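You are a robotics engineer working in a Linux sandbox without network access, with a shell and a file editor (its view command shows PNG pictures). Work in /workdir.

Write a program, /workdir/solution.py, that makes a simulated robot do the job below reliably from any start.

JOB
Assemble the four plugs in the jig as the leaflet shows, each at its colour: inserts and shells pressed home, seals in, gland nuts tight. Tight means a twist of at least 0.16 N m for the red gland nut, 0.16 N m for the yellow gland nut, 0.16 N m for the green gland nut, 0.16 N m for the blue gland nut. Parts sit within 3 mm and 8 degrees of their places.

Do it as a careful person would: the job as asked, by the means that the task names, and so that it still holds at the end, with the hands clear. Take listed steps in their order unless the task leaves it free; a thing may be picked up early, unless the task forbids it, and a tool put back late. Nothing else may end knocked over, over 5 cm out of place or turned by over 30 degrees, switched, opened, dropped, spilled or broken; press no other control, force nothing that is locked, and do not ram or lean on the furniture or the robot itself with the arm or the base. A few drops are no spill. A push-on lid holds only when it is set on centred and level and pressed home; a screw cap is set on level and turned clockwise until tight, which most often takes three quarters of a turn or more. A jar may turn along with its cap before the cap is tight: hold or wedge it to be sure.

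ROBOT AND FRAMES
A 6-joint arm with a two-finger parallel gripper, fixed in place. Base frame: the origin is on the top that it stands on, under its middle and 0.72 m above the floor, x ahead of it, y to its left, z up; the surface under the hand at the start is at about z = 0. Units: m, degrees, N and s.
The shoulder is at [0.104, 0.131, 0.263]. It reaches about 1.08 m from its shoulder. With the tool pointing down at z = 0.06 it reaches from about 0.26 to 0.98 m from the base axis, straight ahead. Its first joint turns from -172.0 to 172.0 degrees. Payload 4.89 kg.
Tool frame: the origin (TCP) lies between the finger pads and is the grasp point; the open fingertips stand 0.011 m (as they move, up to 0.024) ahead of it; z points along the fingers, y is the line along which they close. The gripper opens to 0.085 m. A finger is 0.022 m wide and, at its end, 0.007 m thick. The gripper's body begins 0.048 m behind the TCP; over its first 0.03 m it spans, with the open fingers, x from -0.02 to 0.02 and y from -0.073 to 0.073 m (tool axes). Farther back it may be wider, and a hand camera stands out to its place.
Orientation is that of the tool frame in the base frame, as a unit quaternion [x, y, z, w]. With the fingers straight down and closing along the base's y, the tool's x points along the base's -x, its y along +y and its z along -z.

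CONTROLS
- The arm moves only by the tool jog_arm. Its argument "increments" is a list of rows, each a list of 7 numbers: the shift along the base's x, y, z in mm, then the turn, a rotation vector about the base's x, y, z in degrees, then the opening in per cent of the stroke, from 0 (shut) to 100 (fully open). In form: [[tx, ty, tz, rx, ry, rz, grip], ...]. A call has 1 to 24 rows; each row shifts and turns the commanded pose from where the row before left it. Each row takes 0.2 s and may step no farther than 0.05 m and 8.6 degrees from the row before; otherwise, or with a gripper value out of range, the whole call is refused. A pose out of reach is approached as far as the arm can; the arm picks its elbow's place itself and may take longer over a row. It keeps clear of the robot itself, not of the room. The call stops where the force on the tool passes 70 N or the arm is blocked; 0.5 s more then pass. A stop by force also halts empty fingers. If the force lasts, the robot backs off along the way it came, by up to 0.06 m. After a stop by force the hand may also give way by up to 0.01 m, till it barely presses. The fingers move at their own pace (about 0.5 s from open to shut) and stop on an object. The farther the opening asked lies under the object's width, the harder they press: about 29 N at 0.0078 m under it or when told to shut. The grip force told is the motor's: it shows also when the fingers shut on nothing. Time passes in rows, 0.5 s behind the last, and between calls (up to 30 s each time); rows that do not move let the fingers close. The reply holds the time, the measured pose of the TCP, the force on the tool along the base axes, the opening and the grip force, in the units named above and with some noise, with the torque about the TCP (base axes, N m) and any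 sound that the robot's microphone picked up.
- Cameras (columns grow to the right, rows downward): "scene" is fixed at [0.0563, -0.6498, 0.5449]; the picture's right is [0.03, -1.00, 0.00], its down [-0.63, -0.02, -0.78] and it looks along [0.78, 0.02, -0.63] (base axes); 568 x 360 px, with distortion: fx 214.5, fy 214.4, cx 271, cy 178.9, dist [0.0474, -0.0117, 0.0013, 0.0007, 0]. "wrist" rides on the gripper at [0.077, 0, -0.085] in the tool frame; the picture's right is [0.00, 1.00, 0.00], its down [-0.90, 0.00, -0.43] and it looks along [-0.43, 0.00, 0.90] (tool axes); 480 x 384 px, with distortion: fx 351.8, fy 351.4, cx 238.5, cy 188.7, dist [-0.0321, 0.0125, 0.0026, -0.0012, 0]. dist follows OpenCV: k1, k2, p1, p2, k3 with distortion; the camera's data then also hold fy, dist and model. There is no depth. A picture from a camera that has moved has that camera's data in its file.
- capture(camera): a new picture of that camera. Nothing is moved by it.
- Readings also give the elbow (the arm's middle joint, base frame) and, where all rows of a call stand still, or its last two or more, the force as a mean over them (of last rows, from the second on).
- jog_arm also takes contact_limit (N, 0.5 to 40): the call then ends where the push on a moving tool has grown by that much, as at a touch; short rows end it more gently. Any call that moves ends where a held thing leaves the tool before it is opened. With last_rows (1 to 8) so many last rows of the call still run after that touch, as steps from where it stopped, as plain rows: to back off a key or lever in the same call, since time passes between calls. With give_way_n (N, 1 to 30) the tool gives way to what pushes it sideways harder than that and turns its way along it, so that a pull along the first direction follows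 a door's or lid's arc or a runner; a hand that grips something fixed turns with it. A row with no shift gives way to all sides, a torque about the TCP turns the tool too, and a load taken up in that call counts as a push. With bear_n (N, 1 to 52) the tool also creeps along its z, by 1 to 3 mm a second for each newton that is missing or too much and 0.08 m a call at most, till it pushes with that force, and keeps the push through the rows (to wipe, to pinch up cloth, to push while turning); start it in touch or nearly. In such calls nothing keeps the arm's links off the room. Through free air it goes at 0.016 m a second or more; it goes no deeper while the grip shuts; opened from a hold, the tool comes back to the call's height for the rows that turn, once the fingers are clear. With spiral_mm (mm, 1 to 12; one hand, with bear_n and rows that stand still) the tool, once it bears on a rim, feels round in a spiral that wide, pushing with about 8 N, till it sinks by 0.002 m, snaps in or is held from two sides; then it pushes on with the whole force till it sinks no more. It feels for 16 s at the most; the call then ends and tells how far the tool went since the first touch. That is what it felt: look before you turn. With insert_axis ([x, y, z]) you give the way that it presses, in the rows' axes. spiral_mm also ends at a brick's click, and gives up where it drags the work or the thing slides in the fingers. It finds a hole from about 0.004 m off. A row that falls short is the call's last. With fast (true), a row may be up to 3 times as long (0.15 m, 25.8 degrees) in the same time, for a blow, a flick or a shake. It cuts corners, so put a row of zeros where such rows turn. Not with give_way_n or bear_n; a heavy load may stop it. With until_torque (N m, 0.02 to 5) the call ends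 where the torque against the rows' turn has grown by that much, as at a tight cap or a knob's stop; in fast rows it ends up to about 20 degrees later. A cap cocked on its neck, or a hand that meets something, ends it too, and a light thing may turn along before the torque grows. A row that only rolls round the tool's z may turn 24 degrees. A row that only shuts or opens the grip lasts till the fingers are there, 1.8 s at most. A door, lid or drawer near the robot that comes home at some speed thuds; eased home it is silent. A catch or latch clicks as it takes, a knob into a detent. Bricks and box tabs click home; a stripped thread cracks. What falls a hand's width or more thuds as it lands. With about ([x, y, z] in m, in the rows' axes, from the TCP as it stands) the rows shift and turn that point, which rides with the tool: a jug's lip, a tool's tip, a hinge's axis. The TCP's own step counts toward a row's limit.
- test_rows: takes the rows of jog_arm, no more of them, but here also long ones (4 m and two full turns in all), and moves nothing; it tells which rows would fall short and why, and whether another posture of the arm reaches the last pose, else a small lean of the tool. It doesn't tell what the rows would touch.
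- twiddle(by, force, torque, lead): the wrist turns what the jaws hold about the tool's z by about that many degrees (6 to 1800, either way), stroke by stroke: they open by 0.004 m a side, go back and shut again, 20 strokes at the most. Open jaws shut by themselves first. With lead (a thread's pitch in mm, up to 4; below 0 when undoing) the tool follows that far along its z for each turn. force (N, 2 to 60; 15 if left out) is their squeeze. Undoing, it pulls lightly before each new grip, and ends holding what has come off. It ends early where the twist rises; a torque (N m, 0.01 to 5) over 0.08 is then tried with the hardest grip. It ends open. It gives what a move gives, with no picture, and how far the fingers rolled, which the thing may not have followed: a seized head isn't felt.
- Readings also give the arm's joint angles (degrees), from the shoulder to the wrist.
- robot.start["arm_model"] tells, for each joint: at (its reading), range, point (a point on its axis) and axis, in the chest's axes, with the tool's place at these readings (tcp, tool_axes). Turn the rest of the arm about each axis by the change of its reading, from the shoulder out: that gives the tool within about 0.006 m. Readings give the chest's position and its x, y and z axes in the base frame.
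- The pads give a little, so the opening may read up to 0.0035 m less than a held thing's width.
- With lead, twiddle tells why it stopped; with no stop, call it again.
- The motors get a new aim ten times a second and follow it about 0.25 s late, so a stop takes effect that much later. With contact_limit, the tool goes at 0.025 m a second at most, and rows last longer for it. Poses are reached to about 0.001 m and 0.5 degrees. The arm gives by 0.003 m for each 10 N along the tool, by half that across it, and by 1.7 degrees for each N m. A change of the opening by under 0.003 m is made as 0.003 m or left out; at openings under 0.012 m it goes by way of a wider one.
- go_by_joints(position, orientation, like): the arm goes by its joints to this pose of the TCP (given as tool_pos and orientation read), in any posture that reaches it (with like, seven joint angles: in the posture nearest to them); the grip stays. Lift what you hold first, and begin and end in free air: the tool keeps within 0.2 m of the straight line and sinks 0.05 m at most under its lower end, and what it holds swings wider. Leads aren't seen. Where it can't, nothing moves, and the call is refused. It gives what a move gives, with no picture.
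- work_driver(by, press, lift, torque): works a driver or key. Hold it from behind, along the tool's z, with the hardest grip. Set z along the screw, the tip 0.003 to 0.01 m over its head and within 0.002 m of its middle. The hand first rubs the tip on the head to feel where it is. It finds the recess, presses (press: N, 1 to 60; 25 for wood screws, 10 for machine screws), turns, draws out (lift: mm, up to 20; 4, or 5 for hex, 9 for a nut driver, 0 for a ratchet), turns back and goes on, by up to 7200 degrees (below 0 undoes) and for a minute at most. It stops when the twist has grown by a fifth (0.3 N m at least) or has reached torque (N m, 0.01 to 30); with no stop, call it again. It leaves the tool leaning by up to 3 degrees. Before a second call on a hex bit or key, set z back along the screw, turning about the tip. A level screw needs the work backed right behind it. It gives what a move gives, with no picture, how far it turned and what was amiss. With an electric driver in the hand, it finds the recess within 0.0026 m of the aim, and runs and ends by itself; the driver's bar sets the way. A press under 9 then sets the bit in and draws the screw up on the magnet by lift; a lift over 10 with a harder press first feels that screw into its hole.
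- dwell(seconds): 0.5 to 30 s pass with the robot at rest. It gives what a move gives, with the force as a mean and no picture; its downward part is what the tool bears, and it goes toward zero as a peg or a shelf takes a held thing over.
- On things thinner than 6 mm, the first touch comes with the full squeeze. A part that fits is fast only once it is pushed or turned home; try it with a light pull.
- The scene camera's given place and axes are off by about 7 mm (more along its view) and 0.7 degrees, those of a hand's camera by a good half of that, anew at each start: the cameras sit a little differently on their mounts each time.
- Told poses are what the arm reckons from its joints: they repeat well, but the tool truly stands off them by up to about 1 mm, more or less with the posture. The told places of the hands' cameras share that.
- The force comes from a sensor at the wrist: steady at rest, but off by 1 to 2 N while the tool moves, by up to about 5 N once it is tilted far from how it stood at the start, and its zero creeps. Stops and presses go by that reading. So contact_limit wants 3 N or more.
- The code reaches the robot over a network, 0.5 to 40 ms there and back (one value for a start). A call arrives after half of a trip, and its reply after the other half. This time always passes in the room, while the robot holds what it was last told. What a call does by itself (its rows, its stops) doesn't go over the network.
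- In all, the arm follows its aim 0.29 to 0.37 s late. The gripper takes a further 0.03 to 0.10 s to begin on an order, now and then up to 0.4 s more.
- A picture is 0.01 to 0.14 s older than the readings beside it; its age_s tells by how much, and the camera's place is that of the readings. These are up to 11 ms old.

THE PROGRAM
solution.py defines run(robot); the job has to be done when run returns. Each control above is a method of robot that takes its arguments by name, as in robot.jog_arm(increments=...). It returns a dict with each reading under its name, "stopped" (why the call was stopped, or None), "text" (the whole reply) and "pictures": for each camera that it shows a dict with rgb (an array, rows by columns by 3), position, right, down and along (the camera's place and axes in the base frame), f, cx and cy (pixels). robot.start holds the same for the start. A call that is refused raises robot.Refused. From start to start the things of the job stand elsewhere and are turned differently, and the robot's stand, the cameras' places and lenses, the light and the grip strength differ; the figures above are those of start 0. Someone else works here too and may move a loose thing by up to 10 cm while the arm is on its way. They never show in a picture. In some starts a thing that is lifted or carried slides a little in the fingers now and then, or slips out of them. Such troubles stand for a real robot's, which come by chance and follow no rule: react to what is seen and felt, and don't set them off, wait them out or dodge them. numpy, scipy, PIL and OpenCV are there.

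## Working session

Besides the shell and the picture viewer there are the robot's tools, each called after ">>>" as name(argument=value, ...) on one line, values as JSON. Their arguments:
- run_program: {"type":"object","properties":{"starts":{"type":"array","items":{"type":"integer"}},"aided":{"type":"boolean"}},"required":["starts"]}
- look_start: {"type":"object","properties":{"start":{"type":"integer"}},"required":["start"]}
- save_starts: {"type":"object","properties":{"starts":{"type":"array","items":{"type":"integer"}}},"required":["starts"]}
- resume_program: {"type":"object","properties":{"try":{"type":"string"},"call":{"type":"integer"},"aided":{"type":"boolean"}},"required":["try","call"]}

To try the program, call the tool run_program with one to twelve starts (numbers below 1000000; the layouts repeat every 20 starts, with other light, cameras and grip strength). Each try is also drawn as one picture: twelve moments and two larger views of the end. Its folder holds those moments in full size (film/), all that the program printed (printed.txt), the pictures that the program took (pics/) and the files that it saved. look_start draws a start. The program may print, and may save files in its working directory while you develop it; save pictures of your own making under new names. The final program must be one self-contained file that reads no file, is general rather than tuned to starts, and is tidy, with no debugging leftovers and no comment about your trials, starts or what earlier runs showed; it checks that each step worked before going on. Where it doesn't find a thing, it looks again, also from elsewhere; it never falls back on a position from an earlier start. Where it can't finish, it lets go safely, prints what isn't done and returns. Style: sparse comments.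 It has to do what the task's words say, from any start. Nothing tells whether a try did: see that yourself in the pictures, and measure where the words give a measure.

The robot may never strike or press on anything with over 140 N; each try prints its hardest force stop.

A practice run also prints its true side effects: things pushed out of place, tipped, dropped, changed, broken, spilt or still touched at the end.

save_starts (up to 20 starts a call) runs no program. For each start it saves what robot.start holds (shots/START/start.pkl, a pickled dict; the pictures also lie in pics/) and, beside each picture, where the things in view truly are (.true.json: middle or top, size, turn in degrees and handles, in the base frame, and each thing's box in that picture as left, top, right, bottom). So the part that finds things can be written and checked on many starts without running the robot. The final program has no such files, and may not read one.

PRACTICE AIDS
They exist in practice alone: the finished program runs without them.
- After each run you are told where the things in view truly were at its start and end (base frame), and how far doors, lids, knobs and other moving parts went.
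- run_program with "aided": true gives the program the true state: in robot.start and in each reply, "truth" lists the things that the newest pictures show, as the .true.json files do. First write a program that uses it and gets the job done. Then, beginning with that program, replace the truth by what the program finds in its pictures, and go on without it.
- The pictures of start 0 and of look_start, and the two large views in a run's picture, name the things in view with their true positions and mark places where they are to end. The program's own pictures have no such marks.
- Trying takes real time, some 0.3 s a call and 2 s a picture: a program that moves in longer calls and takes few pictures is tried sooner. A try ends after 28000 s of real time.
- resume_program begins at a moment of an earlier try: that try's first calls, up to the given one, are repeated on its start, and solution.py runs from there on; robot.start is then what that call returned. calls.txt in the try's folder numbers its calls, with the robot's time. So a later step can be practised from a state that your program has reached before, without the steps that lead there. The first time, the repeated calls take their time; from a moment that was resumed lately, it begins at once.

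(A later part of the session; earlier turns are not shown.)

```bash
cd /workdir; cat src/30_jig.py src/50_bench.py
```

```text
# ---------------------------------------------------------------- the jig

def spot_jig(view, centre, half, step):
    """Places where a picture shows a brown bar with coloured patches on the bench, best first."""
    cells = level_grid(centre, (half, half), step, JIG_HEIGHT)
    brown, bench = view.at(view.shade("brown"), cells), view.at(view.shade("bench"), cells)
    brown *= view.at(view.clear, cells)
    patches = view.at(np.max([view.shade(c) for c in COLOURS], 0), cells)
    around = level_grid((0, 0), (200, 200), step, 0)
    best, best_yaw = np.full(brown.shape, -1.0), np.zeros(brown.shape)
    for yaw in np.arange(0, 360, 3.0):
        x, y = (around @ rot_z(yaw)).transpose(2, 0, 1)[:2]
        outside = np.maximum(np.abs(x) - JIG_HALF[0], np.abs(y) - JIG_HALF[1])
        patch = (np.abs(y - PATCH_Y) < PATCH_HALF[1]) & (np.abs(x[..., None] - STATIONS).min(-1) < PATCH_HALF[0])
        top, ring = (outside < 0) & ~patch, (outside > 4) & (outside < 40)

        def mean(image, where):
            return cv2.filter2D(image, -1, (where / where.sum()).astype(np.float32), borderType=cv2.BORDER_CONSTANT)

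        score = mean(brown, top) * np.sqrt(np.maximum(mean(bench, ring), 0)) * (0.7 + 0.5 * mean(patches, patch))
        best_yaw[score > best] = yaw
        best = np.maximum(best, score)
    peaks = np.argwhere((best == ndimage.maximum_filter(best, int(200 / step))) & (best > 0.15))
    found = [(best[i, j], Pose(rot_z(best_yaw[i, j]), cells[i, j])) for i, j in peaks]
    return sorted(found, key=lambda item: -item[0])


HOLES = np.array([(x + side * PIN_X, 0, 0) for x in STATIONS for side in (-1, 1)])
PATCHES = np.array([(x, PATCH_Y, 0) for x in STATIONS])


def jig_marks(view, jig):
    """The pixels of the jig's holes and colour patches, as (index into HOLES + PATCHES, pixel)."""
    red = view.rgb[..., 0] + 4
    dark = ramp(cv2.GaussianBlur(red, (0, 0), 0.8) / cv2.medianBlur(red.clip(0, 255).astype(np.uint8), 19), 0.85, 0.55)
    dark = (dark * view.clear).astype(np.float32)
    shifts = grid(np.arange(-14, 15), np.arange(-14, 15), [0])
    tries = [(view.at(dark, jig.to_world(HOLES @ rot_z(yaw).T + shifts[:, None])).sum(1), yaw) for yaw in np.arange(-4, 4.1, 0.5)]
    score, yaw = max(tries, key=lambda item: item[0].max())
    if score.max() < 3:
        return []
    jig = jig @ Pose(rot_z(yaw), shifts[score.argmax()])
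    marks = []
    for index, mark in enumerate(np.r_[HOLES, PATCHES]):
        is_hole = index < len(HOLES)
        around = level_grid((0, 0), (5.5, 5.5) if is_hole else (22, 8), 0.25, 0)
        for _ in range(4):
            cells = jig.to_world(mark + around)
            if view.at(view.clear, cells).min() < 0.99:
                break
            colours = view.at(view.rgb, cells)
            if is_hole:
                radius = np.linalg.norm(around, axis=-1)
                weight = ramp(colours[..., 0] / max(np.median(colours[radius > 4, 0]), 1), 0.85, 0.6) * (radius < 4.5)
            else:
                board = np.median(np.r_[colours[:8, 20:], colours[-8:, 20:]], (0, 1))
                paint = np.median(colours[50:-50, 24:-24], (0, 1)) - board
                weight = ramp((colours - board) @ paint / max(paint @ paint, 100), 0.3, 0.7) * (around[..., 1] > -6.5)
            area = weight.sum() / 16
            if not (8 < area < 40 if is_hole else 300 < area < 450):
                break
            mark = mark + (weight[..., None] * around).sum((0, 1)) / weight.sum()
        else:
            marks.append((index, view.project(jig.to_world(mark))))
    return marks


def calibrate(views, jig, mount):
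    """The jig's pose and the camera's true mount that together explain the marks in all views."""
    marks = [jig_marks(view, jig) for view in views]
    if sum(len(found) >= 6 for found in marks) < 4:
        raise Trouble("the jig's holes were not seen from enough sides")

    def unpack(x):
        return jig @ Pose(rot_z(x[3]), x[:3]), mount @ Pose(from_rotvec(x[7:10]), x[4:7])

    def misfit(x):
        new_jig, new_mount = unpack(x)
        places = new_jig.to_world(np.r_[HOLES, PATCHES + [0, x[10], 0]])
        errors = [[(new_jig.p[2] - JIG_HEIGHT) / 3], x[4:7] / 30, x[7:10] / 3, [x[10] / 3]]
        for view, found in zip(views, marks):
            view.camera = view.tool @ new_mount
            errors += [view.project(places[index]) - pixel for index, pixel in found]
        return np.concatenate(errors)

    result = least_squares(misfit, np.zeros(11), loss="soft_l1", f_scale=0.3)
    if np.median(np.abs(misfit(result.x))) > 0.6:
        raise Trouble("the views of the jig do not agree")
    return unpack(result.x)


def station_colours(views, jig):
    spots = jig.to_world(PATCHES[:, None] + grid(np.arange(-12, 13, 4), [-2, 0, 2], [0]))
    votes = sum(np.array([view.at(view.shade(colour) * view.clear, spots).mean(1) for colour in COLOURS]) for view in views)
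    order = max(itertools.permutations(range(4)), key=lambda p: votes[range(4), p].sum())
    return dict(zip(COLOURS, order))


# ---------------------------------------------------------------- what stands on the bench

class Bench:
    """A height map laid along the jig; y runs from the jig towards the leaflet and the wall."""
    HALF, COARSE, FINE = np.array([760.0, 560.0]), 5.0, 1.25
    LEVELS = np.r_[np.arange(0, 91, 3), 100, 115, 130, 160, 190, 220, 250, 280]
    UNKNOWN, WALL = 110.0, 415.0

    def __init__(self, jig):
        self.jig = jig
        self.frame = Pose(jig.R, jig.p * [1, 1, 0])
        self.local = level_grid((0, 0), self.HALF, self.COARSE, 0)
        self.cells = self.frame.to_world(self.local)
        self.carved = np.full(self.cells.shape[:2], self.UNKNOWN)
        self.parts, self.block = [], None
        self.leaflet, self.leaflet_half = self.frame @ Pose(np.eye(3), [0, 145, 0]), LEAFLET_HALF + 160
        self.fields = {}

    def changed(self):
        self.fields = {}

    def carved_by(self, views, heights):
        """Whatever lies on a ray that ends on bare bench is free air."""
        heights = heights.copy()
        for view in views:
            bare = cv2.erode((view.shade("bench") * view.clear > 0.5).astype(np.float32), np.ones((3, 3)))
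            for z in (0, 12, 25, 40, 60, 80):
                todo = heights > z
                heights[todo] = np.where(view.at(bare, self.cells[todo] + z * UP) > 0.5, z, heights[todo])
        return heights

    def carve(self, views):
        self.carved = self.carved_by(views, self.carved)
        self.changed()

    def match(self, solid, ignored, yaws, outside):
        """Where a footprint fits best: solid within, free round it. Outside tells how far points lie beyond it."""
        around = level_grid((0, 0), (250, 120), self.COARSE, 0)
        guesses = []
        for yaw in yaws:
            beyond = outside(*(around @ rot_z(yaw)).transpose(2, 0, 1)[:2])
            inner, ring = (cv2.filter2D(np.where(ignored, 0.6, image), -1, where / where.sum())
                           for image, where in ((solid, beyond < 0), (~solid, (beyond > 0) & (beyond < 15))))
            score = inner ** 3 * ring * (np.abs(self.local[..., :2]) < (480, 280)).all(-1)
            guesses.append((score.max(), Pose(self.frame.R @ rot_z(yaw), self.cells[np.unravel_index(score.argmax(), score.shape)])))
        return max(guesses, key=first)

    def find_furnishings(self, views):
        """Places the leaflet by its foot, and the slotted block."""
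        heights = self.carved_by(views, np.full(self.carved.shape, self.UNKNOWN))
        x, y = np.moveaxis(self.local[..., :2], -1, 0)
        score, foot = self.match(heights > 0, (y < 100) | (y > 320) | (np.abs(x) > 400), np.arange(-12, 12.1, 0.5),
                                 lambda x, y: np.where(y > 25, 99, np.maximum(np.abs(x) - LEAFLET_HALF, -y)))
        if score > 0.6:
            self.leaflet, self.leaflet_half = foot, LEAFLET_HALF
        ignored = self.covered(self.boxes()[:1], 0) | (from_plate(self.cells) < 70)
        score, pose = self.match(heights > BLOCK_HEIGHT + 1, ignored, np.arange(0, 90, 3.0), lambda x, y: np.maximum(np.abs(x), np.abs(y)) - BLOCK_HALF)
        views = best_views(views, pose.p, 70, 6)
        if score > 0.45 and views:
            self.block = fit_edges(BLOCK, pose.shifted(BLOCK_HEIGHT / 2 * UP), views, [6, 6, 0.2, 0, 0, 5], reach=4)
        self.changed()

    def behind_leaflet(self, points, margin):
        x, y = np.moveaxis(self.leaflet.to_local(points)[..., :2], -1, 0)
        return np.where(np.abs(x) < self.leaflet_half + margin, np.maximum(y + margin, 0), 0)

    def boxes(self):
        return [(self.jig, JIG_HALF, JIG_HEIGHT)] + ([(self.block, (BLOCK_HALF, BLOCK_HALF), BLOCK_HEIGHT)] if self.block else [])

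    def covered(self, boxes, margin):
        return np.any([(np.abs(pose.to_local(self.cells)[..., :2]) < np.add(half, margin)).all(-1) for pose, half, _ in boxes], 0)

    def in_the_open(self, points):
        """Which points lie on the bench, the jig or the block, rather than on the leaflet or the robot."""
        low = ndimage.uniform_filter(((self.carved < 25) | self.covered(self.boxes(), 0)).astype(np.float32), 13)
        is_low = ndimage.map_coordinates(low, (self.to_index(points) * self.FINE / self.COARSE).T, order=0) > 0.3
        return is_low & (self.behind_leaflet(points, 0) < 3) & (from_plate(points) > 20)

    def is_wedged(self, part):
        """Whether an insert's pins clamp the wall between one of the block's slots and its edge."""
        if part.shape is not INSERT or not self.block or slant(part.pose.axis) > 12 or part.centre[2] > BLOCK_HEIGHT + 9:
            return False
        beyond = np.abs(self.block.to_local(part.pose.to_world([[-PIN_X, 0, 0], [PIN_X, 0, 0]]))[:, :2]).max(1) - BLOCK_HALF
        return beyond.min() < -11 and beyond.max() > -4

    def placed_parts(self):
        return [part for part in self.parts if part.pose is not None]

    def round_about(self, part):
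        return np.linalg.norm((self.cells - part.centre)[..., :2], axis=-1) < part.shape.radius + 20

    def strange_things(self):
        """Heights of everything but the jig, the block and the parts."""
        heights, y = self.carved.copy(), self.local[..., 1]
        heights[ndimage.binary_opening(heights == self.UNKNOWN, np.ones((20, 20))) & (y > 150)] = LEAFLET_HEIGHT
        heights[self.covered(self.boxes(), 20) | (self.behind_leaflet(self.cells, 25) > 0)] = 0
        for part in self.placed_parts():
            heights[self.round_about(part)] = 0
        heights = np.maximum(heights, np.minimum(LEAFLET_SLOPE * self.behind_leaflet(self.cells, 12), LEAFLET_HEIGHT))
        heights[y > self.WALL] = 999
        return heights

    def to_index(self, points):
        return (self.frame.to_local(points)[..., :2] + self.HALF) / self.FINE

    def heights(self, without):
        size = (2 * self.HALF / self.FINE).astype(int) + 1
        heights = cv2.resize(self.strange_things().astype(np.float32), tuple(size[::-1]), interpolation=cv2.INTER_NEAREST)
        patches = [(pose.to_world(grid([-half[0], half[0]], [-half[1], half[1]], [0])), top) for pose, half, top in self.boxes()]
        patches.append((SHOULDER + 135 * rot_z(np.arange(0, 360, 20))[:, :, 0], 270))
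        for part in self.placed_parts():
            if part is not without:
                patches += [(points, points[:, 2].max()) for points in part.solids()]
        for points, top in patches:
            corners = self.to_index(points)[:, ::-1]
            low = np.clip(corners.min(0).astype(int), 0, size[::-1] - 1)
            window = heights[low[1]:max(int(corners[:, 1].max()) + 2, 0), low[0]:max(int(corners[:, 0].max()) + 2, 0)]
            if window.size:
                stamp = np.zeros(window.shape, np.float32)
                cv2.fillConvexPoly(stamp, cv2.convexHull(((corners - low) * 16).round().astype(np.int32)), float(top), shift=4)
                np.maximum(window, stamp, out=window)
        return heights

    def clearance(self, points, without=None):
        """Level distance from each point to the nearest thing that reaches up to it."""
        if without not in self.fields:
            heights = self.heights(without)
            self.fields = {**dict(list(self.fields.items())[-1:]), without: np.array([
                (4 * self.FINE * cv2.distanceTransform((heights <= level).astype(np.uint8), cv2.DIST_L2, 5).clip(0, 50)).astype(np.uint8)
                for level in self.LEVELS])}
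        field = self.fields[without]
        i, j = np.moveaxis(np.clip(self.to_index(points).round().astype(int), 0, np.array(field.shape[1:]) - 1), -1, 0)
        level = np.searchsorted(self.LEVELS, points[..., 2] - 1.5, "right") - 1
        return np.where(level < 0, -1.0, np.minimum(field[level, i, j] / 4 - self.FINE / 2, from_plate(points) - 1))

    def work_spot(self, without):
        """A free and handy place in front of the jig."""
        spots = self.frame.to_world(grid(np.arange(-200, 201, 20), np.arange(-240, -90, 20), [0]))
        around = np.concatenate([RADIALS * radius + height * UP for radius, height in ((0, 2), (50, 2), (100, 20), (160, 50))])
        free = np.minimum(self.clearance(spots[:, None] + around, without), 30).mean(1)
        free += np.minimum(self.clearance(spots + 2 * UP, without), 50)
        free -= 30 * ramp(Posture(TOOL_DOWN, spots).heading, -88, -103) + np.abs(np.linalg.norm((spots - SHOULDER)[:, :2], axis=1) - 520) / 60
        for earlier in without.rests[:-1]:
            free -= 12 * ramp(np.linalg.norm((spots - earlier.p)[:, :2], axis=1), 120, 0)
        return spots[np.argmax(free)]

    def room(self, R, p, points, without=None):
        """For tool poses, the least clearance of these tool points and of the arm; negative out of reach."""
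        posture = Posture(R, p)
        hand = self.clearance(points @ np.swapaxes(R, -1, -2) + p[..., None, :], without).min(-1)
        links = posture.links()
        arm_clear = (self.clearance(links[..., 3:, :] - 58 * UP, without) > 55).all(-1)
        from_wall = self.WALL - self.frame.to_local(links)[..., 1] - 60
        under_shelf = (links[..., 2] + 60 < np.interp(from_wall, [20, 170, 215, 216], [420, 600, 600, 9999])).all(-1)
        return np.where(posture.in_reach & arm_clear & under_shelf, hand, -9.0)
```

```bash
cd /workdir; cat src/60_arm.py src/90_job.py
```

```text
# ---------------------------------------------------------------- moving and looking

class Arm:
    """Keeps track of the commanded pose, which the rows of jog_arm build on."""

    def __init__(self, robot):
        self.robot = robot
        self.reply = robot.start
        self.aim, self.aim_known = self.pose, False
        self.asked_gap = self.gap
        self.snaps = self.popped = 0
        self.told_mount = self.mount = self.pose.inverse() @ told_camera(robot.start["pictures"]["wrist"])
        self.bench_tint = None

    @property
    def pose(self):
        return Pose(Rotation.from_quat(self.reply["orientation"]).as_matrix(), 1000 * np.array(self.reply["tool_pos"]))

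    @property
    def gap(self):
        return 1000 * self.reply["opening"]

    @property
    def load(self):
        """The force on the tool, and the torque about the vertical."""
        return np.r_[self.reply["force"], self.reply["wrist_torque"][2]]

    @property
    def roll(self):
        return Posture(self.aim.R, self.aim.p).roll

    def note(self, reply):
        """Keeps a reply, and count of the push fits heard to snap in and of those that have popped out."""
        self.reply = reply
        for sound in re.findall("snap|pop", "".join(re.findall("heard:.*", reply["text"]))):
            self.snaps += sound == "snap"
            self.popped = max(self.popped + (1 if sound == "pop" else -1), 0)

    def rows(self, poses):
        grip = float(np.clip(100 * self.asked_gap / FULL_GAP, 0, 100))
        return [[*(b.p - a.p).tolist(), *to_rotvec(b.R @ a.R.T).tolist(), grip] for a, b in zip([self.aim] + poses, poses)]

    def follow(self, poses, **options):
        """Runs through the poses; tells whether the call ran to its end."""
        for begin in range(0, len(poses), 24):
            chunk = poses[begin:begin + 24]
            self.note(self.robot.jog_arm(increments=self.rows(chunk), **options))
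            start, self.aim = self.aim, chunk[-1]
            if self.reply["stopped"] and "contact_limit" in options:
                way = unit(self.aim.p - start.p)
                self.aim, self.aim_known = Pose(self.aim.R, start.p + way * (way @ (self.pose.p - start.p))), False
                return False
            if self.reply["stopped"] or "fall short" in self.reply["text"]:
                self.aim, self.aim_known = self.pose, False
                return False
        return True

    def line(self, goal, step=45.0, **options):
        return self.follow(straight(self.aim, goal, step), **options)

    def lift(self, by, step=45.0, **options):
        return self.line(self.aim.shifted(by * UP), step, **options)

    def steer(self, point, goal):
        """Moves by what a point of the tool measurably lacks to its goal; the joints' play is not chased."""
        lack = goal - self.pose.to_world(point)
        lack[:2] = unit(lack[:2]) * max(np.linalg.norm(lack[:2]) - 0.4, 0)
        if np.linalg.norm(lack) > 0.15:
            self.line(self.aim.shifted(lack), 10, contact_limit=5)

    def set_gap(self, gap):
        self.asked_gap = gap
        self.follow([self.aim] * 2)

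    def anchor(self):
        """Makes the commanded pose exactly known again; the hand has to be in free air."""
        if self.aim_known and np.linalg.norm(self.aim.p - self.pose.p) < 1.3 and np.linalg.norm(to_rotvec(self.aim.R @ self.pose.R.T)) < 0.8:
            return
        try:
            self.note(self.robot.go_by_joints(position=(self.aim.p / 1000).tolist(), like=list(self.reply["joint angles"]),
                                              orientation=Rotation.from_matrix(self.aim.R).as_quat().tolist()))
            self.aim_known = True
        except self.robot.Refused:
            self.aim = self.pose

    def can_follow(self, poses):
        spread = [poses[i] for i in np.unique(np.linspace(len(poses) - 1, 0, min(len(poses), 24)).round().astype(int))]
        try:
            return "would fall short" not in self.robot.test_rows(increments=self.rows(spread))
        except self.robot.Refused:
            return True

    def picture(self, mask_fingers=True):
        picture = self.robot.capture(camera="wrist")["pictures"]["wrist"]
        tool = Pose(told_camera(picture).R @ self.told_mount.R.T, self.pose.p)
        view = View(picture, tool @ self.mount, self.bench_tint)
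        view.tool = tool
        fingers = finger_outline(self.gap) if mask_fingers else []
        return view.without([tool.to_world(np.concatenate(piece)) for finger in fingers for piece in zip(finger, finger[1:])])


def stack(poses):
    return np.array([pose.R for pose in poses]), np.array([pose.p for pose in poses])


class Pilot:
    """Finds free ways over the bench and places to look from."""

    def __init__(self, arm, bench):
        self.arm, self.bench = arm, bench
        self.held, self.in_hand = None, None

    def outline(self, gap):
        points = hand_points(gap)
        return np.r_[points, self.in_hand.to_world(self.held.shape.hull[::4])] if self.held else points

    def ways(self, a, b):
        """Ways between two poses: direct, over the top, and round by the front of the bench, if need be wide of the leaflet."""
        frame = self.bench.frame
        routes = [[]]
        for front, wide in ((np.inf, 0), (90, 0), (90, 40), (-60, 0), (-60, 40)):
            for height in (85, 100, 115, 130, 145, 170, 210, 250, 295):
                sides = []
                for end in (a, b):
                    x, y, z = frame.to_local(end.p)
                    x += wide * np.sign(x) * (y > 130)
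                    sides.append([Pose(end.R, frame.to_world(p)) for p in ((x, y, max(z, min(height, 145))), (x, min(y, front), max(z, height)))])
                if front == np.inf and height < 200:
                    routes += [sides[0][1:], sides[1][1:]]
                routes.append(sides[0] + sides[1][::-1])
        for route in routes:
            stops = [a] + route + [b]
            legs = [swing(s, t) for s, t in zip(stops, stops[1:]) if np.abs(s.p - t.p).max() + np.abs(s.R - t.R).max() > 1e-6]
            if all(legs):
                yield sum(legs, [])

    def way_to(self, goal, gap):
        points = self.outline(gap)
        start = self.arm.aim
        ends = self.bench.room(*stack([start, goal]), points)
        tight, refusals = [], 0
        for way in self.ways(start, goal):
            if not way:
                return [goal]
            R, p = stack([pose for s, t in zip([start] + way, way) for pose in straight(s, t, 16, 4)])
            travelled = [np.linalg.norm((p - end.p)[:, :2], axis=1) + 2 * np.linalg.norm(to_rotvec(R @ end.R.T), axis=1) for end in (start, goal)]
            room = self.bench.room(R, p - np.minimum(np.min(travelled, 0) / 5, 12)[:, None] * UP, points)
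            allowed = np.min([end - 1.5 + 0.1 * t for end, t in zip(ends, travelled)], 0)
            if (room >= np.minimum(allowed, 15)).all():
                if self.arm.can_follow(way):
                    return way
                refusals += 1
                if refusals == 3:
                    return None
            elif (room >= np.minimum(allowed, 5)).all():
                tight.append(way)
        return next((way for way in tight[:3] if self.arm.can_follow(way)), None)

    def go(self, goal, gap=None):
        """Travels to the goal; tells whether there was a way."""
        arm = self.arm
        way = self.way_to(goal, arm.gap if gap is None else max(gap, arm.gap))
        if way is None:
            return False
        if gap is not None:
            arm.asked_gap = gap
        if not arm.follow(way + [goal]):
            raise Trouble("the arm was stopped on its way: " + str(arm.reply["stopped"]))
        arm.anchor()
        return True

    def look(self, target, distance, slant_wanted=22.0, azimuth=None, unlike=()):
        """A picture of a point from the handiest free place, or None."""
        arm = self.arm
        options = grid(np.arange(0, 360, 15), [8, 22, 32, 42, 52, 62], [1, 1.25, 1.6])
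        azimuths, slants, farther = options.T
        sight = arm.mount.R @ unit(np.array([0, -0.1, 1]))
        R = rot_z(azimuths) @ rot_y(np.degrees(np.arctan2(-sight[0], sight[2])) - slants) @ TOOL_DOWN
        rays = R @ sight
        p = target - rays * (distance * farther)[:, None] - R @ arm.mount.p
        cost = np.abs(slants - slant_wanted) / 10 + 6 * (farther - 1) + effort(arm.aim, R, p) / 2 + 2 * Posture(R, p).strain
        if azimuth is not None:
            cost += np.abs(wrap(azimuths - azimuth)) / 8
        for view in unlike:
            cost += 10 * ramp(np.degrees(np.arccos(np.clip(rays @ unit(target - view.camera.p), -1, 1))), 42, 10)
        cost[self.bench.room(R, p - 10 * UP, self.outline(FULL_GAP)) < 15] = np.inf
        cost[~Posture(R, p).in_reach] = np.inf
        for best in np.argsort(cost)[:6]:
            if np.isfinite(cost[best]) and self.go(Pose(R[best], p[best]), FULL_GAP):
                view = arm.picture()
                self.bench.carve([view])
                return view
        return None


def effort(start, R, p):
    """Roughly the seconds that the arm takes from a pose to others."""
    roll = np.abs(Posture(R, p).roll - Posture(start.R, start.p).roll)
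    lean = np.degrees(np.arccos(np.clip(R[..., 2] @ start.axis, -1, 1)))
    return np.maximum(np.hypot(roll, lean) / 42, np.linalg.norm(p - start.p, axis=-1) / 240)


# ---------------------------------------------------------------- the job

STEPS = (INSERT, SHELL, SEAL, NUT)


class Job:
    def __init__(self, robot):
        self.robot = robot
        self.arm = Arm(robot)
        self.pilot = self.bench = self.stock = self.handler = None
        self.stations, self.levels = {}, [-0.4]
        self.done = {colour: 0 for colour in COLOURS}
        self.mishaps = (Trouble, robot.Refused, ValueError, cv2.error)

    def jig_guesses(self):
        for _ in range(2):
            scene = self.robot.capture(camera="scene")["pictures"]["scene"]
            for view in (View(scene, told_camera(scene)), None):
                for _, jig in spot_jig(view or self.arm.picture(), (250, -100), 850, 6)[:2]:
                    yield jig

    def measure_jig(self, jig):
        """Looks at the jig from all round; that also tells how the hand's camera truly sits."""
        arm = self.arm
        self.pilot = Pilot(arm, Bench(jig))
        here = jig.to_local(arm.aim.p)
        if here[1] > 40:
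            arm.line(Pose(arm.aim.R, jig.to_world([0.6 * here[0], 40, here[2]])))
        view = self.pilot.look(jig.p, 330, azimuth=bearing(jig.R[:, 1]))
        found = spot_jig(view, jig.p, 300, 3) if view else []
        if not found:
            raise Trouble("the jig is not there")
        jig = self.pilot.bench.jig = found[0][1]
        arm.bench_tint = view.bench_tint
        views, heading = [view], bearing(-arm.aim.R[:, 0]) + arm.roll
        for roll, slant_wanted in [(-135, 22), (-80, 42), (-45, 22), (45, 22), (90, 42), (135, 22)][::-1 if arm.roll > 0 else 1]:
            views += filter(None, [self.pilot.look(jig.p, 270, slant_wanted, heading - roll)])
        jig, arm.mount = calibrate(views, jig, arm.mount)
        return jig, views

    def get_ready(self):
        for guess in self.jig_guesses():
            try:
                jig, views = self.measure_jig(guess)
                break
            except self.mishaps as trouble:
                print(f"Looking for the jig again: {trouble}.")
        else:
            raise Trouble("the jig was not found")
        self.bench = self.pilot.bench = Bench(jig)
        self.bench.carve(views)
        self.stations = {colour: jig @ Pose(np.eye(3), [STATIONS[i], 0, 0]) for colour, i in station_colours(views, jig).items()}
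        self.stock = Stock(self.pilot)
        self.handler = Handler(self.stock)
        self.attempt(self.stock.take, views)

    def count_as_on(self, part, colour, R):
        part.station = colour
        self.stock.put(part, Pose(R, self.stations[colour].p + HOME_HEIGHT[part.shape] * UP))

    def choose(self, shape, colour):
        """The part that goes on a plug next, or is on it already."""
        stock = self.stock
        fitting = [part for part in stock.parts if part.shape is shape and part.colour in (colour, "black") and part.station in (None, colour)]
        if set(stock.missing()) - stock.unfound or all(part.pose is None for part in fitting):
            stock.take()
        found = [part for part in fitting if part.pose is not None]
        if not found:
            # It may have slipped onto its plug; whether it has is felt next.
            self.count_as_on(fitting[0], colour, self.stations[colour].R)
            return fitting[0]
        return min(found, key=lambda part: (part.station is None, part.tries, np.linalg.norm(part.centre - self.stations[colour].p)))

    def move_on(self, part, colour):
        """Takes a part one stage nearer to its plug; tells whether it snapped home there."""
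        handler = self.handler
        self.stock.locate(part)
        if self.bench.is_wedged(part):
            raise Trouble(f"the {part} is wedged in the block")
        planner = Planner(self.bench, part, self.stations[colour])
        grasp = handler.reach(part, planner)
        if grasp is None:
            handler.nudge(part)
            raise Trouble(f"there was no room to take the {part}")
        if self.stock.has_moved(part, self.arm.picture()):
            raise Trouble(f"the {part} has moved")
        handler.pick(part, grasp)
        place, is_home = handler.carry(planner)
        if not is_home:
            part.rests.append(place)
            handler.set_down(place)
            return False
        snaps = self.arm.snaps
        handler.fit(place)
        handler.let_go(ENTRY[part.shape] + 15)
        self.count_as_on(part, colour, place.R)
        return self.arm.snaps == snaps + 1 and not self.arm.popped and part.shape in (INSERT, SHELL)

    def feel(self, part, force, highest):
        """Presses on a part of a plug; returns how far above its place it stands, going by the parts that were felt to be home."""
        level = self.handler.press(part, force)
        height = level - np.median(self.levels)
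        if abs(height) < 1.5:
            self.levels.append(level)
        if not -2.2 < height < highest:
            part.station = None
            self.stock.put(part, None)
            raise Trouble(f"the {part} does not sit on its plug")
        return height

    def take_off(self, part, height):
        """Lifts a part that sits askew off its plug, for a fresh start."""
        self.stock.put(part, part.pose.shifted(height * UP))
        planner, part.station = Planner(self.bench, part, self.stations[part.station]), None
        grasp = self.handler.reach(part, planner)
        if grasp is not None:
            self.handler.pick(part, grasp)

    def fasten(self, nut):
        arm, height, home, in_doubt = self.arm, RISES[NUT][0], nut.pose, False
        for _ in range(5):
            self.stock.put(nut, home.shifted(height * UP))
            twist = self.attempt(Wrench(self.handler, nut).tighten, in_doubt) or 0.0
            self.stock.put(nut, home)
            snaps = arm.snaps
            height = self.feel(nut, 32 if twist > TIGHT else 8, 11)
            in_doubt = twist <= TIGHT or height > 1.4
            if not in_doubt and arm.snaps == snaps and not arm.popped:
                return
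        raise Trouble(f"the {nut} does not come tight")

    def install(self, shape, colour):
        part, snapped = self.choose(shape, colour), False
        part.tries += 1
        for _ in range(5):
            if part.station is None:
                snapped = self.move_on(part, colour)
        if part.station is None:
            raise Trouble(f"could not turn the {part} upright")
        if shape is NUT:
            self.fasten(part)
        elif not snapped:
            height = self.feel(part, 12 if shape is SEAL else 32, 25)
            if height > 1.5:
                self.take_off(part, height)
                raise Trouble(f"the {part} did not go home")
        self.done[colour] += 1

    def attempt(self, step, *arguments):
        try:
            return step(*arguments)
        except self.mishaps as trouble:
            print(f"Trouble: {trouble}.")
            self.recover()
            return None

    def recover(self):
        """Gets the hand empty and into free air."""
        arm, pilot = self.arm, self.pilot
        for _ in range(3):
            if pilot.held and self.handler.is_holding():
                arm.lift(15, 10, contact_limit=10)
                with contextlib.suppress(*self.mishaps):
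                    self.handler.put_away()
        pilot.held = None
        arm.set_gap(min(arm.gap + 8, FULL_GAP))
        lowest = arm.aim.to_world(hand_points(arm.gap))[:, 2].min()
        arm.lift(max(110 - lowest, 1), 10, contact_limit=12)

    def assemble(self):
        self.get_ready()
        for stage, shape in enumerate(STEPS):
            for colour in list(np.repeat(COLOURS, 2)) * 4:
                if self.done[colour] == stage:
                    self.attempt(self.install, shape, colour)
        self.arm.lift(60, 10, contact_limit=12)


def run(robot):
    job = Job(robot)
    try:
        job.assemble()
    except job.mishaps as trouble:
        print(f"Stopped: {trouble}.")
    for colour, count in job.done.items():
        print(f"{colour} plug:", "not done: " + ", ".join(shape.name for shape in STEPS[count:]) if count < len(STEPS) else "assembled")
```

```bash
cd /workdir; cat src/70_stock.py src/75_grasp.py; cat tmp/sh.py tmp/sp.py tmp/jg.py; cat off.py
```

```text
# ---------------------------------------------------------------- keeping track of the parts

class Stock:
    """Finds the loose parts, and finds them again when they are no longer where they were."""
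    NEAR_SPOTS = ((-170, -90), (-370, -70), (-370, 190), (-170, 210), (170, 190), (370, 170), (370, -70), (170, -130))
    FAR_SPOTS = ((0, -230), (-280, -220), (-500, 40), (-330, 320), (-270, 60), (0, 110), (270, 40), (330, 320), (520, 100), (330, -220))

    def __init__(self, pilot):
        self.pilot, self.bench = pilot, pilot.bench
        self.parts = [Part(shape, "black" if shape is SEAL else colour) for shape in (INSERT, SHELL, SEAL, NUT) for colour in COLOURS]
        self.bench.parts = self.parts
        self.unfound = set()

    def missing(self):
        return [part for part in self.parts if part.pose is None]

    def put(self, part, pose):
        part.pose = pose
        self.bench.changed()

    def masked(self, views, keep=None):
        hulls = [part.hull() for part in self.bench.placed_parts() if part is not keep]
        return [view.without(hulls, 1) for view in views]

    def survey(self, spots, views):
        for x, y in spots:
            target = self.bench.frame.to_world([x, y, 0]) - SHOULDER * [1, 1, 0]
            target = target * max(1, 300 / np.linalg.norm(target)) + SHOULDER * [1, 1, 0]
            view = self.pilot.look(target, 380, unlike=views[-1:])
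            if view:
                views.append(view)

    def take(self, views=()):
        """Looks over the bench for the parts that have no place."""
        views = list(views)
        self.survey(self.NEAR_SPOTS, views)
        self.bench.find_furnishings(views)
        self.forget_gone(views)
        for spots in ((), self.FAR_SPOTS):
            if self.missing():
                self.survey(spots, views)
                for colour, spot in self.identify(views)[:8]:
                    if any(part.colour == colour for part in self.missing()) and self.is_free(spot):
                        close = []
                        for slant_wanted in (22, 42, 32):
                            close += filter(None, [self.pilot.look(spot, 220, slant_wanted, unlike=close)])
                        self.identify(close, spot)
        self.unfound = set(self.missing())

    def is_free(self, point):
        return all(np.linalg.norm(part.centre - point) > 0.5 * part.shape.radius + 6 for part in self.bench.placed_parts())

    def identify(self, views, near=None):
        """Gives poses to the missing parts that the views show; returns the spots that stay unexplained."""
        centre, half = ((0, 30), (600, 380)) if near is None else (self.bench.frame.to_local(near), (48, 48))
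        cells = self.bench.frame.to_world(np.array([level_grid(centre, half, 4, z) for z in (9, 21, 35, 47)]))
        spots = []
        for colour, points in sightings(views, {part.colour for part in self.missing()}, cells).items():
            spots += [(colour, point) for point in points[self.bench.in_the_open(points)][:30]]
        doubtful = []
        for upright_only in (True, False):
            others, options, doubtful = self.masked(views), [], []
            for colour, spot in spots:
                for shape in {part.shape for part in self.missing() if part.colour == colour} if self.is_free(spot) else ():
                    options.append((*recognise(shape, colour, spot, others, upright_only), shape, colour, spot))
            for quality, pose, shape, colour, spot in sorted(options, key=first, reverse=True):
                wanted = [part for part in self.missing() if (part.shape, part.colour) == (shape, colour)]
                if wanted and quality > (0.72 if upright_only or near is None else LIKELY) and self.is_free(pose.p):
                    self.put(wanted[0], pose)
                elif wanted and not any(other is spot for _, other in doubtful):
                    doubtful.append((colour, spot))
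        return doubtful

    def is_gone(self, part, views):
        """Whether the views show something else where the part should be."""
        spots = part.pose.to_world(np.r_[RADIALS[::3], 0.5 * RADIALS[::3]] * 0.8 * part.shape.width / 2 + part.shape.middle)
        shares = [view.at(view.shade(part.colour), spots).mean() for view in views if view.at(view.clear, spots).min() > 0.99]
        return len(shares) >= 2 and max(shares) < 0.25

    def forget_gone(self, views, keep=None):
        for part in self.bench.placed_parts():
            if part.station is None and part is not keep and self.is_gone(part, self.masked(views, part)):
                self.put(part, None)

    def has_moved(self, part, view):
        return likeness(part.shape, part.colour, part.pose, self.masked([view], part)) < 0.45

    def locate(self, part):
        """Takes close looks at a part till its pose is sure."""
        views, quality = [], 0
        for slant_wanted in (22, 35, 45, 30):
            views += filter(None, [self.pilot.look(part.centre, 190, slant_wanted, unlike=views)])
            if len(views) < 2:
                continue
            quality, pose = recognise(part.shape, part.colour, part.centre, self.masked(views, part))
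            if quality > SURE - 0.03 * len(views) + 0.03 or self.is_gone(part, views):
                break
        if quality < LIKELY:
            self.put(part, None)
            raise Trouble(f"the {part} is not where it was")
        self.put(part, pose)
        self.forget_gone(views, part)


# ---------------------------------------------------------------- choosing grasps

# Where the pads take a part: (height on its axis, width there, offset across the pad, depth behind the fingertip, cost).
HOLDS = {
    INSERT: [(7.5, 31, 0, 4.2, 0), (8, 31, 7, 3, 0.6), (8, 31, -7, 3, 0.6), (-0.6, 37, 0, 6, 0.8), (-0.6, 37, 5, 4.5, 1.1), (-0.6, 37, -5, 4.5, 1.1)],
    SHELL: [(-7, 37.4, 0, 6, 0), (-2, 37.4, 0, 6, 0.2)],
    SEAL: [(4.5, 13, 0, 3, 0), (0, 13, 0, 4, 0.1), (1, 13, 6, 3.5, 0.4), (1, 13, -6, 3.5, 0.4), (5, 13, 7.5, 2.5, 1), (5, 13, -7.5, 2.5, 1)],
    NUT: [(0, 27.8, 0, 6, 0), (2, 27.8, 0, 4, 0.2), (0, 27.8, 6, 5, 0.5), (0, 27.8, -6, 5, 0.5)]}
RESTING_TILTS = {INSERT: (48, 142), SHELL: (0, 90), SEAL: (0, 90), NUT: (0, 90)}
HOME_HEIGHT = {INSERT: 3.0, SHELL: 26.5, SEAL: 49.5, NUT: 50.7}
# How far above its home a part may be let go.
RISES = {INSERT: (1, 5, 9), SHELL: (0,), SEAL: (0, 3), NUT: (6.3,)}
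FINGER_PLAY = 6.0
REGRASP_COST = 6.0


class Grasps:
    """Tool poses in a part's frame, closing across its axis."""

    def __init__(self, shape, pose):
        up = pose.R[2]
        phase = bearing(up) if slant(up) > 20 else 0.0
        spin, lean, index = grid(phase + np.arange(0, 360, 15), np.arange(-170, 181, 10), range(len(HOLDS[shape]))).T
        height, width, across, depth, cost = np.array(HOLDS[shape], float)[index.astype(int)].T
        R = rot_z(spin) @ rot_y(lean) @ TOOL_DOWN
        contact = np.c_[across, 0 * across, fingertip(width) - depth]
        p = height[:, None] * UP - (R @ contact[..., None])[..., 0]
        keep = np.ones(len(R), bool)
        if shape is INSERT:
            corners = (grid([-11, 11], [0], [0, -30]) + fingertip(31) * UP) @ R.transpose(0, 2, 1) + p[:, None]
            keep = (width > 31) | (corners[..., 2].min(1) > 2.4)
        self.R, self.p, self.width, self.contact = R[keep], p[keep], width[keep], contact[keep]
        self.plain = ((lean == 0) & (index == 0))[keep]
        self.cost = cost[keep] + 0.3 * ~self.plain


class Planner:
    """Plans how a part gets to its station, by way of rests on the bench where one grasp will not do."""

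    def __init__(self, bench, part, station):
        self.bench, self.part = bench, part
        shape = part.shape
        self.grasps = grasps = Grasps(shape, part.pose)
        homes = list(itertools.product(range(0, 360, 180 if shape is INSERT else 15), RISES[shape]))
        self.places = [station @ Pose(rot_z(spin), (HOME_HEIGHT[shape] + rise) * UP) for spin, rise in homes]
        self.values = np.array([0.1 * (rise - RISES[shape][0]) for _, rise in homes])
        self.homes = len(homes)
        self.pick_costs = self.costs([part.pose], grasps.R, grasps.p, grasps.width)[0] + grasps.cost
        usable = grasps.plain | (shape is INSERT)
        self.put_costs = np.full((self.homes, len(usable)), np.inf)
        self.put_costs[:, usable] = self.costs(self.places, grasps.R[usable], grasps.p[usable], grasps.width[usable])
        if self.totals().min() > REGRASP_COST:
            self.add_rests()

    def costs(self, places, R, p, widths):
        """How awkward each grasp is at each place; infinite where the hand does not fit."""
        place_R, place_p = stack(places)
        tool_R, tool_p = place_R[:, None] @ R, p @ place_R.transpose(0, 2, 1) + place_p[:, None]
        tilt, incline = slant(-tool_R[..., 2]), np.abs(90 - slant(tool_R[..., 1]))
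        costs = np.full(tilt.shape, np.inf)
        for width in np.unique(widths):
            chosen = np.argwhere((tilt < 72) & (incline < 26) & (widths == width))
            for i, j in (batch.T for batch in np.array_split(chosen, len(chosen) // 1500 + 1) if len(batch)):
                room = self.bench.room(tool_R[i, j], tool_p[i, j], hand_points(width + FINGER_PLAY), self.part)
                posture = Posture(tool_R[i, j], tool_p[i, j])
                cost = 2.5 * ramp(room, 7, 1) + (tilt[i, j] / 38) ** 2 + incline[i, j] / 10 + 2 * posture.strain + ramp(np.abs(posture.roll), 155, 170)
                costs[i, j] = np.where(room > 1, cost, np.inf)
        return costs

    def totals(self):
        return self.pick_costs + (self.put_costs + self.values[:, None]).min(0)

    def add_rests(self):
        if len(self.places) > self.homes:
            return
        shape, grasps, spot = self.part.shape, self.grasps, self.bench.work_spot(self.part)
        rests, extras = [], []
        for tilt in RESTING_TILTS[shape]:
            rolls = {0: [0], 48: [90, 270], 142: [90, 270]}.get(tilt, range(0, 360, 30))
            for heading, roll, drop in itertools.product(range(0, 360, 30), rolls, (0, 2, 4) if tilt == 0 else (0,)):
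                R = rot_z(heading) @ rot_y(tilt) @ rot_z(roll)
                rests.append(Pose(R, spot + (drop - (shape.hull @ R.T)[:, 2].min()) * UP))
                extras.append(0.6 * drop + 3 * sum(R[:, 2] @ earlier.axis > 0.9 for earlier in self.part.rests))
        costs = self.costs(rests, grasps.R, grasps.p, grasps.width)
        onward = finish = (self.put_costs + self.values[:, None]).min(0)
        for _ in range(3):
            values = REGRASP_COST + np.array(extras) + (costs + grasps.cost + onward).min(1)
            onward = np.minimum(finish, (costs + values[:, None]).min(0))
        self.places += rests
        self.values, self.put_costs = np.r_[self.values, values], np.r_[self.put_costs, costs]

    def picks(self, hand):
        """Grasps in the order of merit, each unlike those before it: (tool pose, width, contact point)."""
        grasps = self.grasps
        R, p = self.part.pose.R @ grasps.R, self.part.pose.to_world(grasps.p)
        fresh = np.ones(len(R), bool)
        for failed in self.part.failed_grasps:
            fresh &= (np.abs(R[:, :, 1] @ failed.R[:, 1]) < 0.98) | (R[:, :, 2] @ failed.axis < 0.9) | (np.linalg.norm(p - failed.p, axis=1) > 12)
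        for attempt in range(14):
            if attempt == 6 or not np.isfinite(self.totals()[fresh]).any():
                self.add_rests()
            totals = np.where(fresh, self.totals() + effort(hand, R, p) / 12, np.inf)
            best = totals.argmin()
            if np.isfinite(totals[best]):
                fresh &= (R * R[best]).sum((1, 2)) < 1 + 2 * np.cos(np.radians(24))
                yield Pose(R[best], p[best]), grasps.width[best], grasps.contact[best]

    def puts(self, hand, in_hand, width):
        """Places for the part as it now sits in the hand, best first: (pose, whether it is the station)."""
        grasp = in_hand.inverse()
        tried = set()
        for _ in range(2):
            costs = self.costs(self.places, grasp.R[None], grasp.p[None], np.array([width]))[:, 0] + self.values
            costs += effort(hand, *stack([place @ grasp for place in self.places])) / 8
            if self.part.shape is not INSERT and slant(-grasp.axis) > 6:
                costs[:self.homes] = np.inf
            for best in [i for i in np.argsort(costs) if i not in tried and np.isfinite(costs[i])][:6]:
                tried.add(best)
                yield self.places[best], best < self.homes
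            self.add_rests()
import sys; sys.path.insert(0,'/workdir')
from off import *
J={int(d.split('start')[1]):Pose(*pickle.load(open(d+'/meta.pkl','rb'))['jig']) for d in DATA}
names=sorted(int(p.split('/')[-1]) for p in glob.glob('/workdir/shots/*'))
c=[]
for n in names:
    st=pickle.load(open(f'/workdir/shots/{n}/start.pkl','rb')); sc=st['pictures']['scene']; v=View(sc,told_camera(sc)); T=J[n%20]
    pts=T.to_world([[x,245,620-26] for x in range(-900,300,50)]); px=v.project(pts); k=((px>0)&(px<[568,360])).all(1).sum()
    if k>8: c.append((n,k,T.to_local(v.camera.p).round().tolist()))
print(c)
ims=[]
for n in map(int,sys.argv[1:]):
    st=pickle.load(open(f'/workdir/shots/{n}/start.pkl','rb')); sc=st['pictures']['scene']; v=View(sc,told_camera(sc)); T=J[n%20]
    im=cv2.resize(sc['rgb'][:,:,::-1],None,fx=1.25,fy=1.25,interpolation=cv2.INTER_CUBIC)
    for y,z,col in((245,620,(0,255,255)),(445,620,(0,255,0)),(445,0,(255,0,255))):
        for x in range(-1000,400,100):
            p=v.project(T.to_world([x,y,z-26]))*1.25+0.12
            cv2.circle(im,(int(p[0]*16),int(p[1]*16)),(40 if x==0 else 24),col,-1,cv2.LINE_AA,4)
    cv2.putText(im,str(n),(2,14),0,0.5,(0,255,255),1); ims.append(im)
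sheet(ims,2)
import sys; sys.path.insert(0,'/workdir')
from off import *
import json
J={int(d.split('start')[1]):Pose(*pickle.load(open(d+'/meta.pkl','rb'))['jig']) for d in DATA}
names=sorted(int(p.split('/')[-1]) for p in glob.glob('/workdir/shots/*'))
rows=[]
for n in names:
    st=pickle.load(open(f'/workdir/shots/{n}/start.pkl','rb')); T=J[n%20]; arm=Arm(Fake(st)); p=arm.pose
    w=st['pictures']['wrist']['rgb'].astype(float); sc=st['pictures']['scene']; v=View(sc,told_camera(sc))
    pts=T.to_world(grid(np.arange(-400,401,40),np.arange(-160,200,40),[-26])); c=v.at(v.rgb,pts); c=c[c.max(1)>0]
    rows.append((n,*T.to_local(p.p)[:2],p.p[2],bearing(p.p-SHOULDER),np.hypot(*(p.p-SHOULDER)[:2]),slant(-p.axis),Posture(p.R,p.p).roll,np.median(w[...,1]),np.percentile(c[:,1],20),np.percentile(c[:,1],85),np.median(np.log((c[:,0]+6)/(c[:,1]+6)))*100,np.median(np.log((c[:,2]+6)/(c[:,1]+6)))*100))
A=np.array(rows); names_=['n','jx','jy','z','bear','r','tilt','roll','wristG','bench20','bench85','u','v']
for i,k in enumerate(names_[1:],1):
    o=np.argsort(A[:,i]); print(k,np.percentile(A[:,i],[0,10,50,90,100]).round(),'low',A[o[:4],0].astype(int).tolist(),'high',A[o[-4:],0].astype(int).tolist())
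print(A[A[:,2]>170][:,:6].round().astype(int).tolist())
import sys; sys.path.insert(0,'/workdir')
from off import *
J={int(d.split('start')[1]):Pose(*pickle.load(open(d+'/meta.pkl','rb'))['jig']) for d in DATA}
names=sorted(int(p.split('/')[-1]) for p in glob.glob('/workdir/shots/*'))
half=int(sys.argv[1]); ims=[]
for n in names[half::2]:
    st=pickle.load(open(f'/workdir/shots/{n}/start.pkl','rb')); sc=st['pictures']['scene']
    v=View(sc,told_camera(sc)); T=J[n%20]
    f=spot_jig(v,(250,-100),850,6)
    ok=[np.linalg.norm((g.p-T.p)[:2])<40 and abs(wrap(bearing(g.R[:,0])-bearing(T.R[:,0])))<10 for s,g in f]
    print(n,'OK ' if ok[:1]==[True] else 'BAD',[(round(float(s),2),int(o)) for (s,g),o in zip(f,ok)][:4],v.bench_tint.round(2).tolist())
"""Offline helpers: rebuild views from a logged try."""
import sys; sys.path.insert(0,'/workdir')
from lib import *
from dev import *
import glob
class Fake:
    def __init__(s,start): s.start=start
    def capture(s,camera): return s.cur
def replay(run,tags=None):
    meta=pickle.load(open(run+'/meta.pkl','rb')); S=load(run+'/shots.pkl')
    f=Fake(S[0]); arm=Arm(f); arm.told_mount=Pose(*meta['told']); arm.mount=Pose(*meta['mount']); V=[]
    for i,r in enumerate(S):
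        if i and tags and not tags(r): continue
        f.cur=r; arm.reply=r; v=arm.picture(); v.tag=r['tag']; v.n=r['n']; v.truth=r['truth']; v.gap=arm.gap
        if i==0: arm.bench_tint=v.bench_tint
        V.append(v)
    return meta,V
DATA=[d for d in sorted(glob.glob('/workdir/runs/01[345]_start*')) if glob.glob(d+'/meta.pkl')]
SH={'insert':INSERT,'shell':SHELL,'nut':NUT,'seal':SEAL}
def shape_of(name): return SH[name.split()[-1]]
def draw(shape,pose,v,size=56,out=280):
    c=v.project(pose.p); s=v.K[0,0]/np.linalg.norm(pose.p-v.camera.p); k=out/(size*s)
    M=np.array([[k,0,out/2-k*c[0]],[0,k,out/2-k*c[1]]]); im=cv2.warpAffine(np.clip(v.rgb[:,:,::-1]*1.25,0,255).astype(np.uint8),M,(out,out),flags=cv2.INTER_CUBIC)
    P,_=shape.edges(pose.to_local(v.camera.p))
    for q in v.project(pose.to_world(P))@M[:,:2].T+M[:,2]: cv2.circle(im,(int(q[0]*16),int(q[1]*16)),14,(255,255,255),-1,cv2.LINE_AA,4)
    return im
def sheet(ims,cols,path='/workdir/tmp/a.png'):
    ims=list(ims); ims+=[ims[0]*0]*(-len(ims)%cols); cv2.imwrite(path,np.vstack([np.hstack(ims[i:i+cols]) for i in range(0,len(ims),cols)]))
def shots(run):
    with open(run+'/shots.pkl','rb') as f:
        while True:
            try: yield pickle.load(f)
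            except EOFError: return
def replay2(run,want):
    """Views of a full try (recalibrated); want(shot) picks them."""
    cal=[]; f=None
    def make(r):
        f.cur=r; arm.reply=r; v=arm.picture(mask_fingers=r['tag']!='check_hold'); v.tag=r['tag']; v.n=r['n']; v.truth=r['truth']; v.gap=arm.gap; return v
    for r in shots(run):
        if 'wrist' not in r['pictures']: continue
        if f is None: f=Fake(r); arm=Arm(f)
        if r['tag']=='':
            cal.append(make(r)); arm.bench_tint=cal[0].bench_tint; continue
        if cal:
            jig=Pose(*pickle.load(open([d for d in DATA if int(d.split('start')[1])==int(run.split('start')[1])%20][0]+'/meta.pkl','rb'))['jig'])
            jig,arm.mount=calibrate(cal,jig,arm.mount); cal=None
        if want(r): v=make(r); v.jig=jig; yield v
def replay3(run,want):
    """Views of a try with its saved calibration."""
    m=pickle.load(open(run+'/meta2.pkl','rb')); f=None
    for r in shots(run):
        if 'wrist' not in r['pictures']: continue
        first_=f is None
        if first_: f=Fake(r); arm=Arm(f); arm.told_mount=Pose(*m['told']); arm.mount=Pose(*m['mount'])
        if first_ or want(r):
            f.cur=r; arm.reply=r; v=arm.picture(mask_fingers=r['tag']!='check_hold'); v.tag=r['tag']; v.n=r['n']; v.truth=r['truth']; v.gap=arm.gap; v.jig=Pose(*m['jig'])
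            if first_: arm.bench_tint=v.bench_tint
            if want(r): yield v
```

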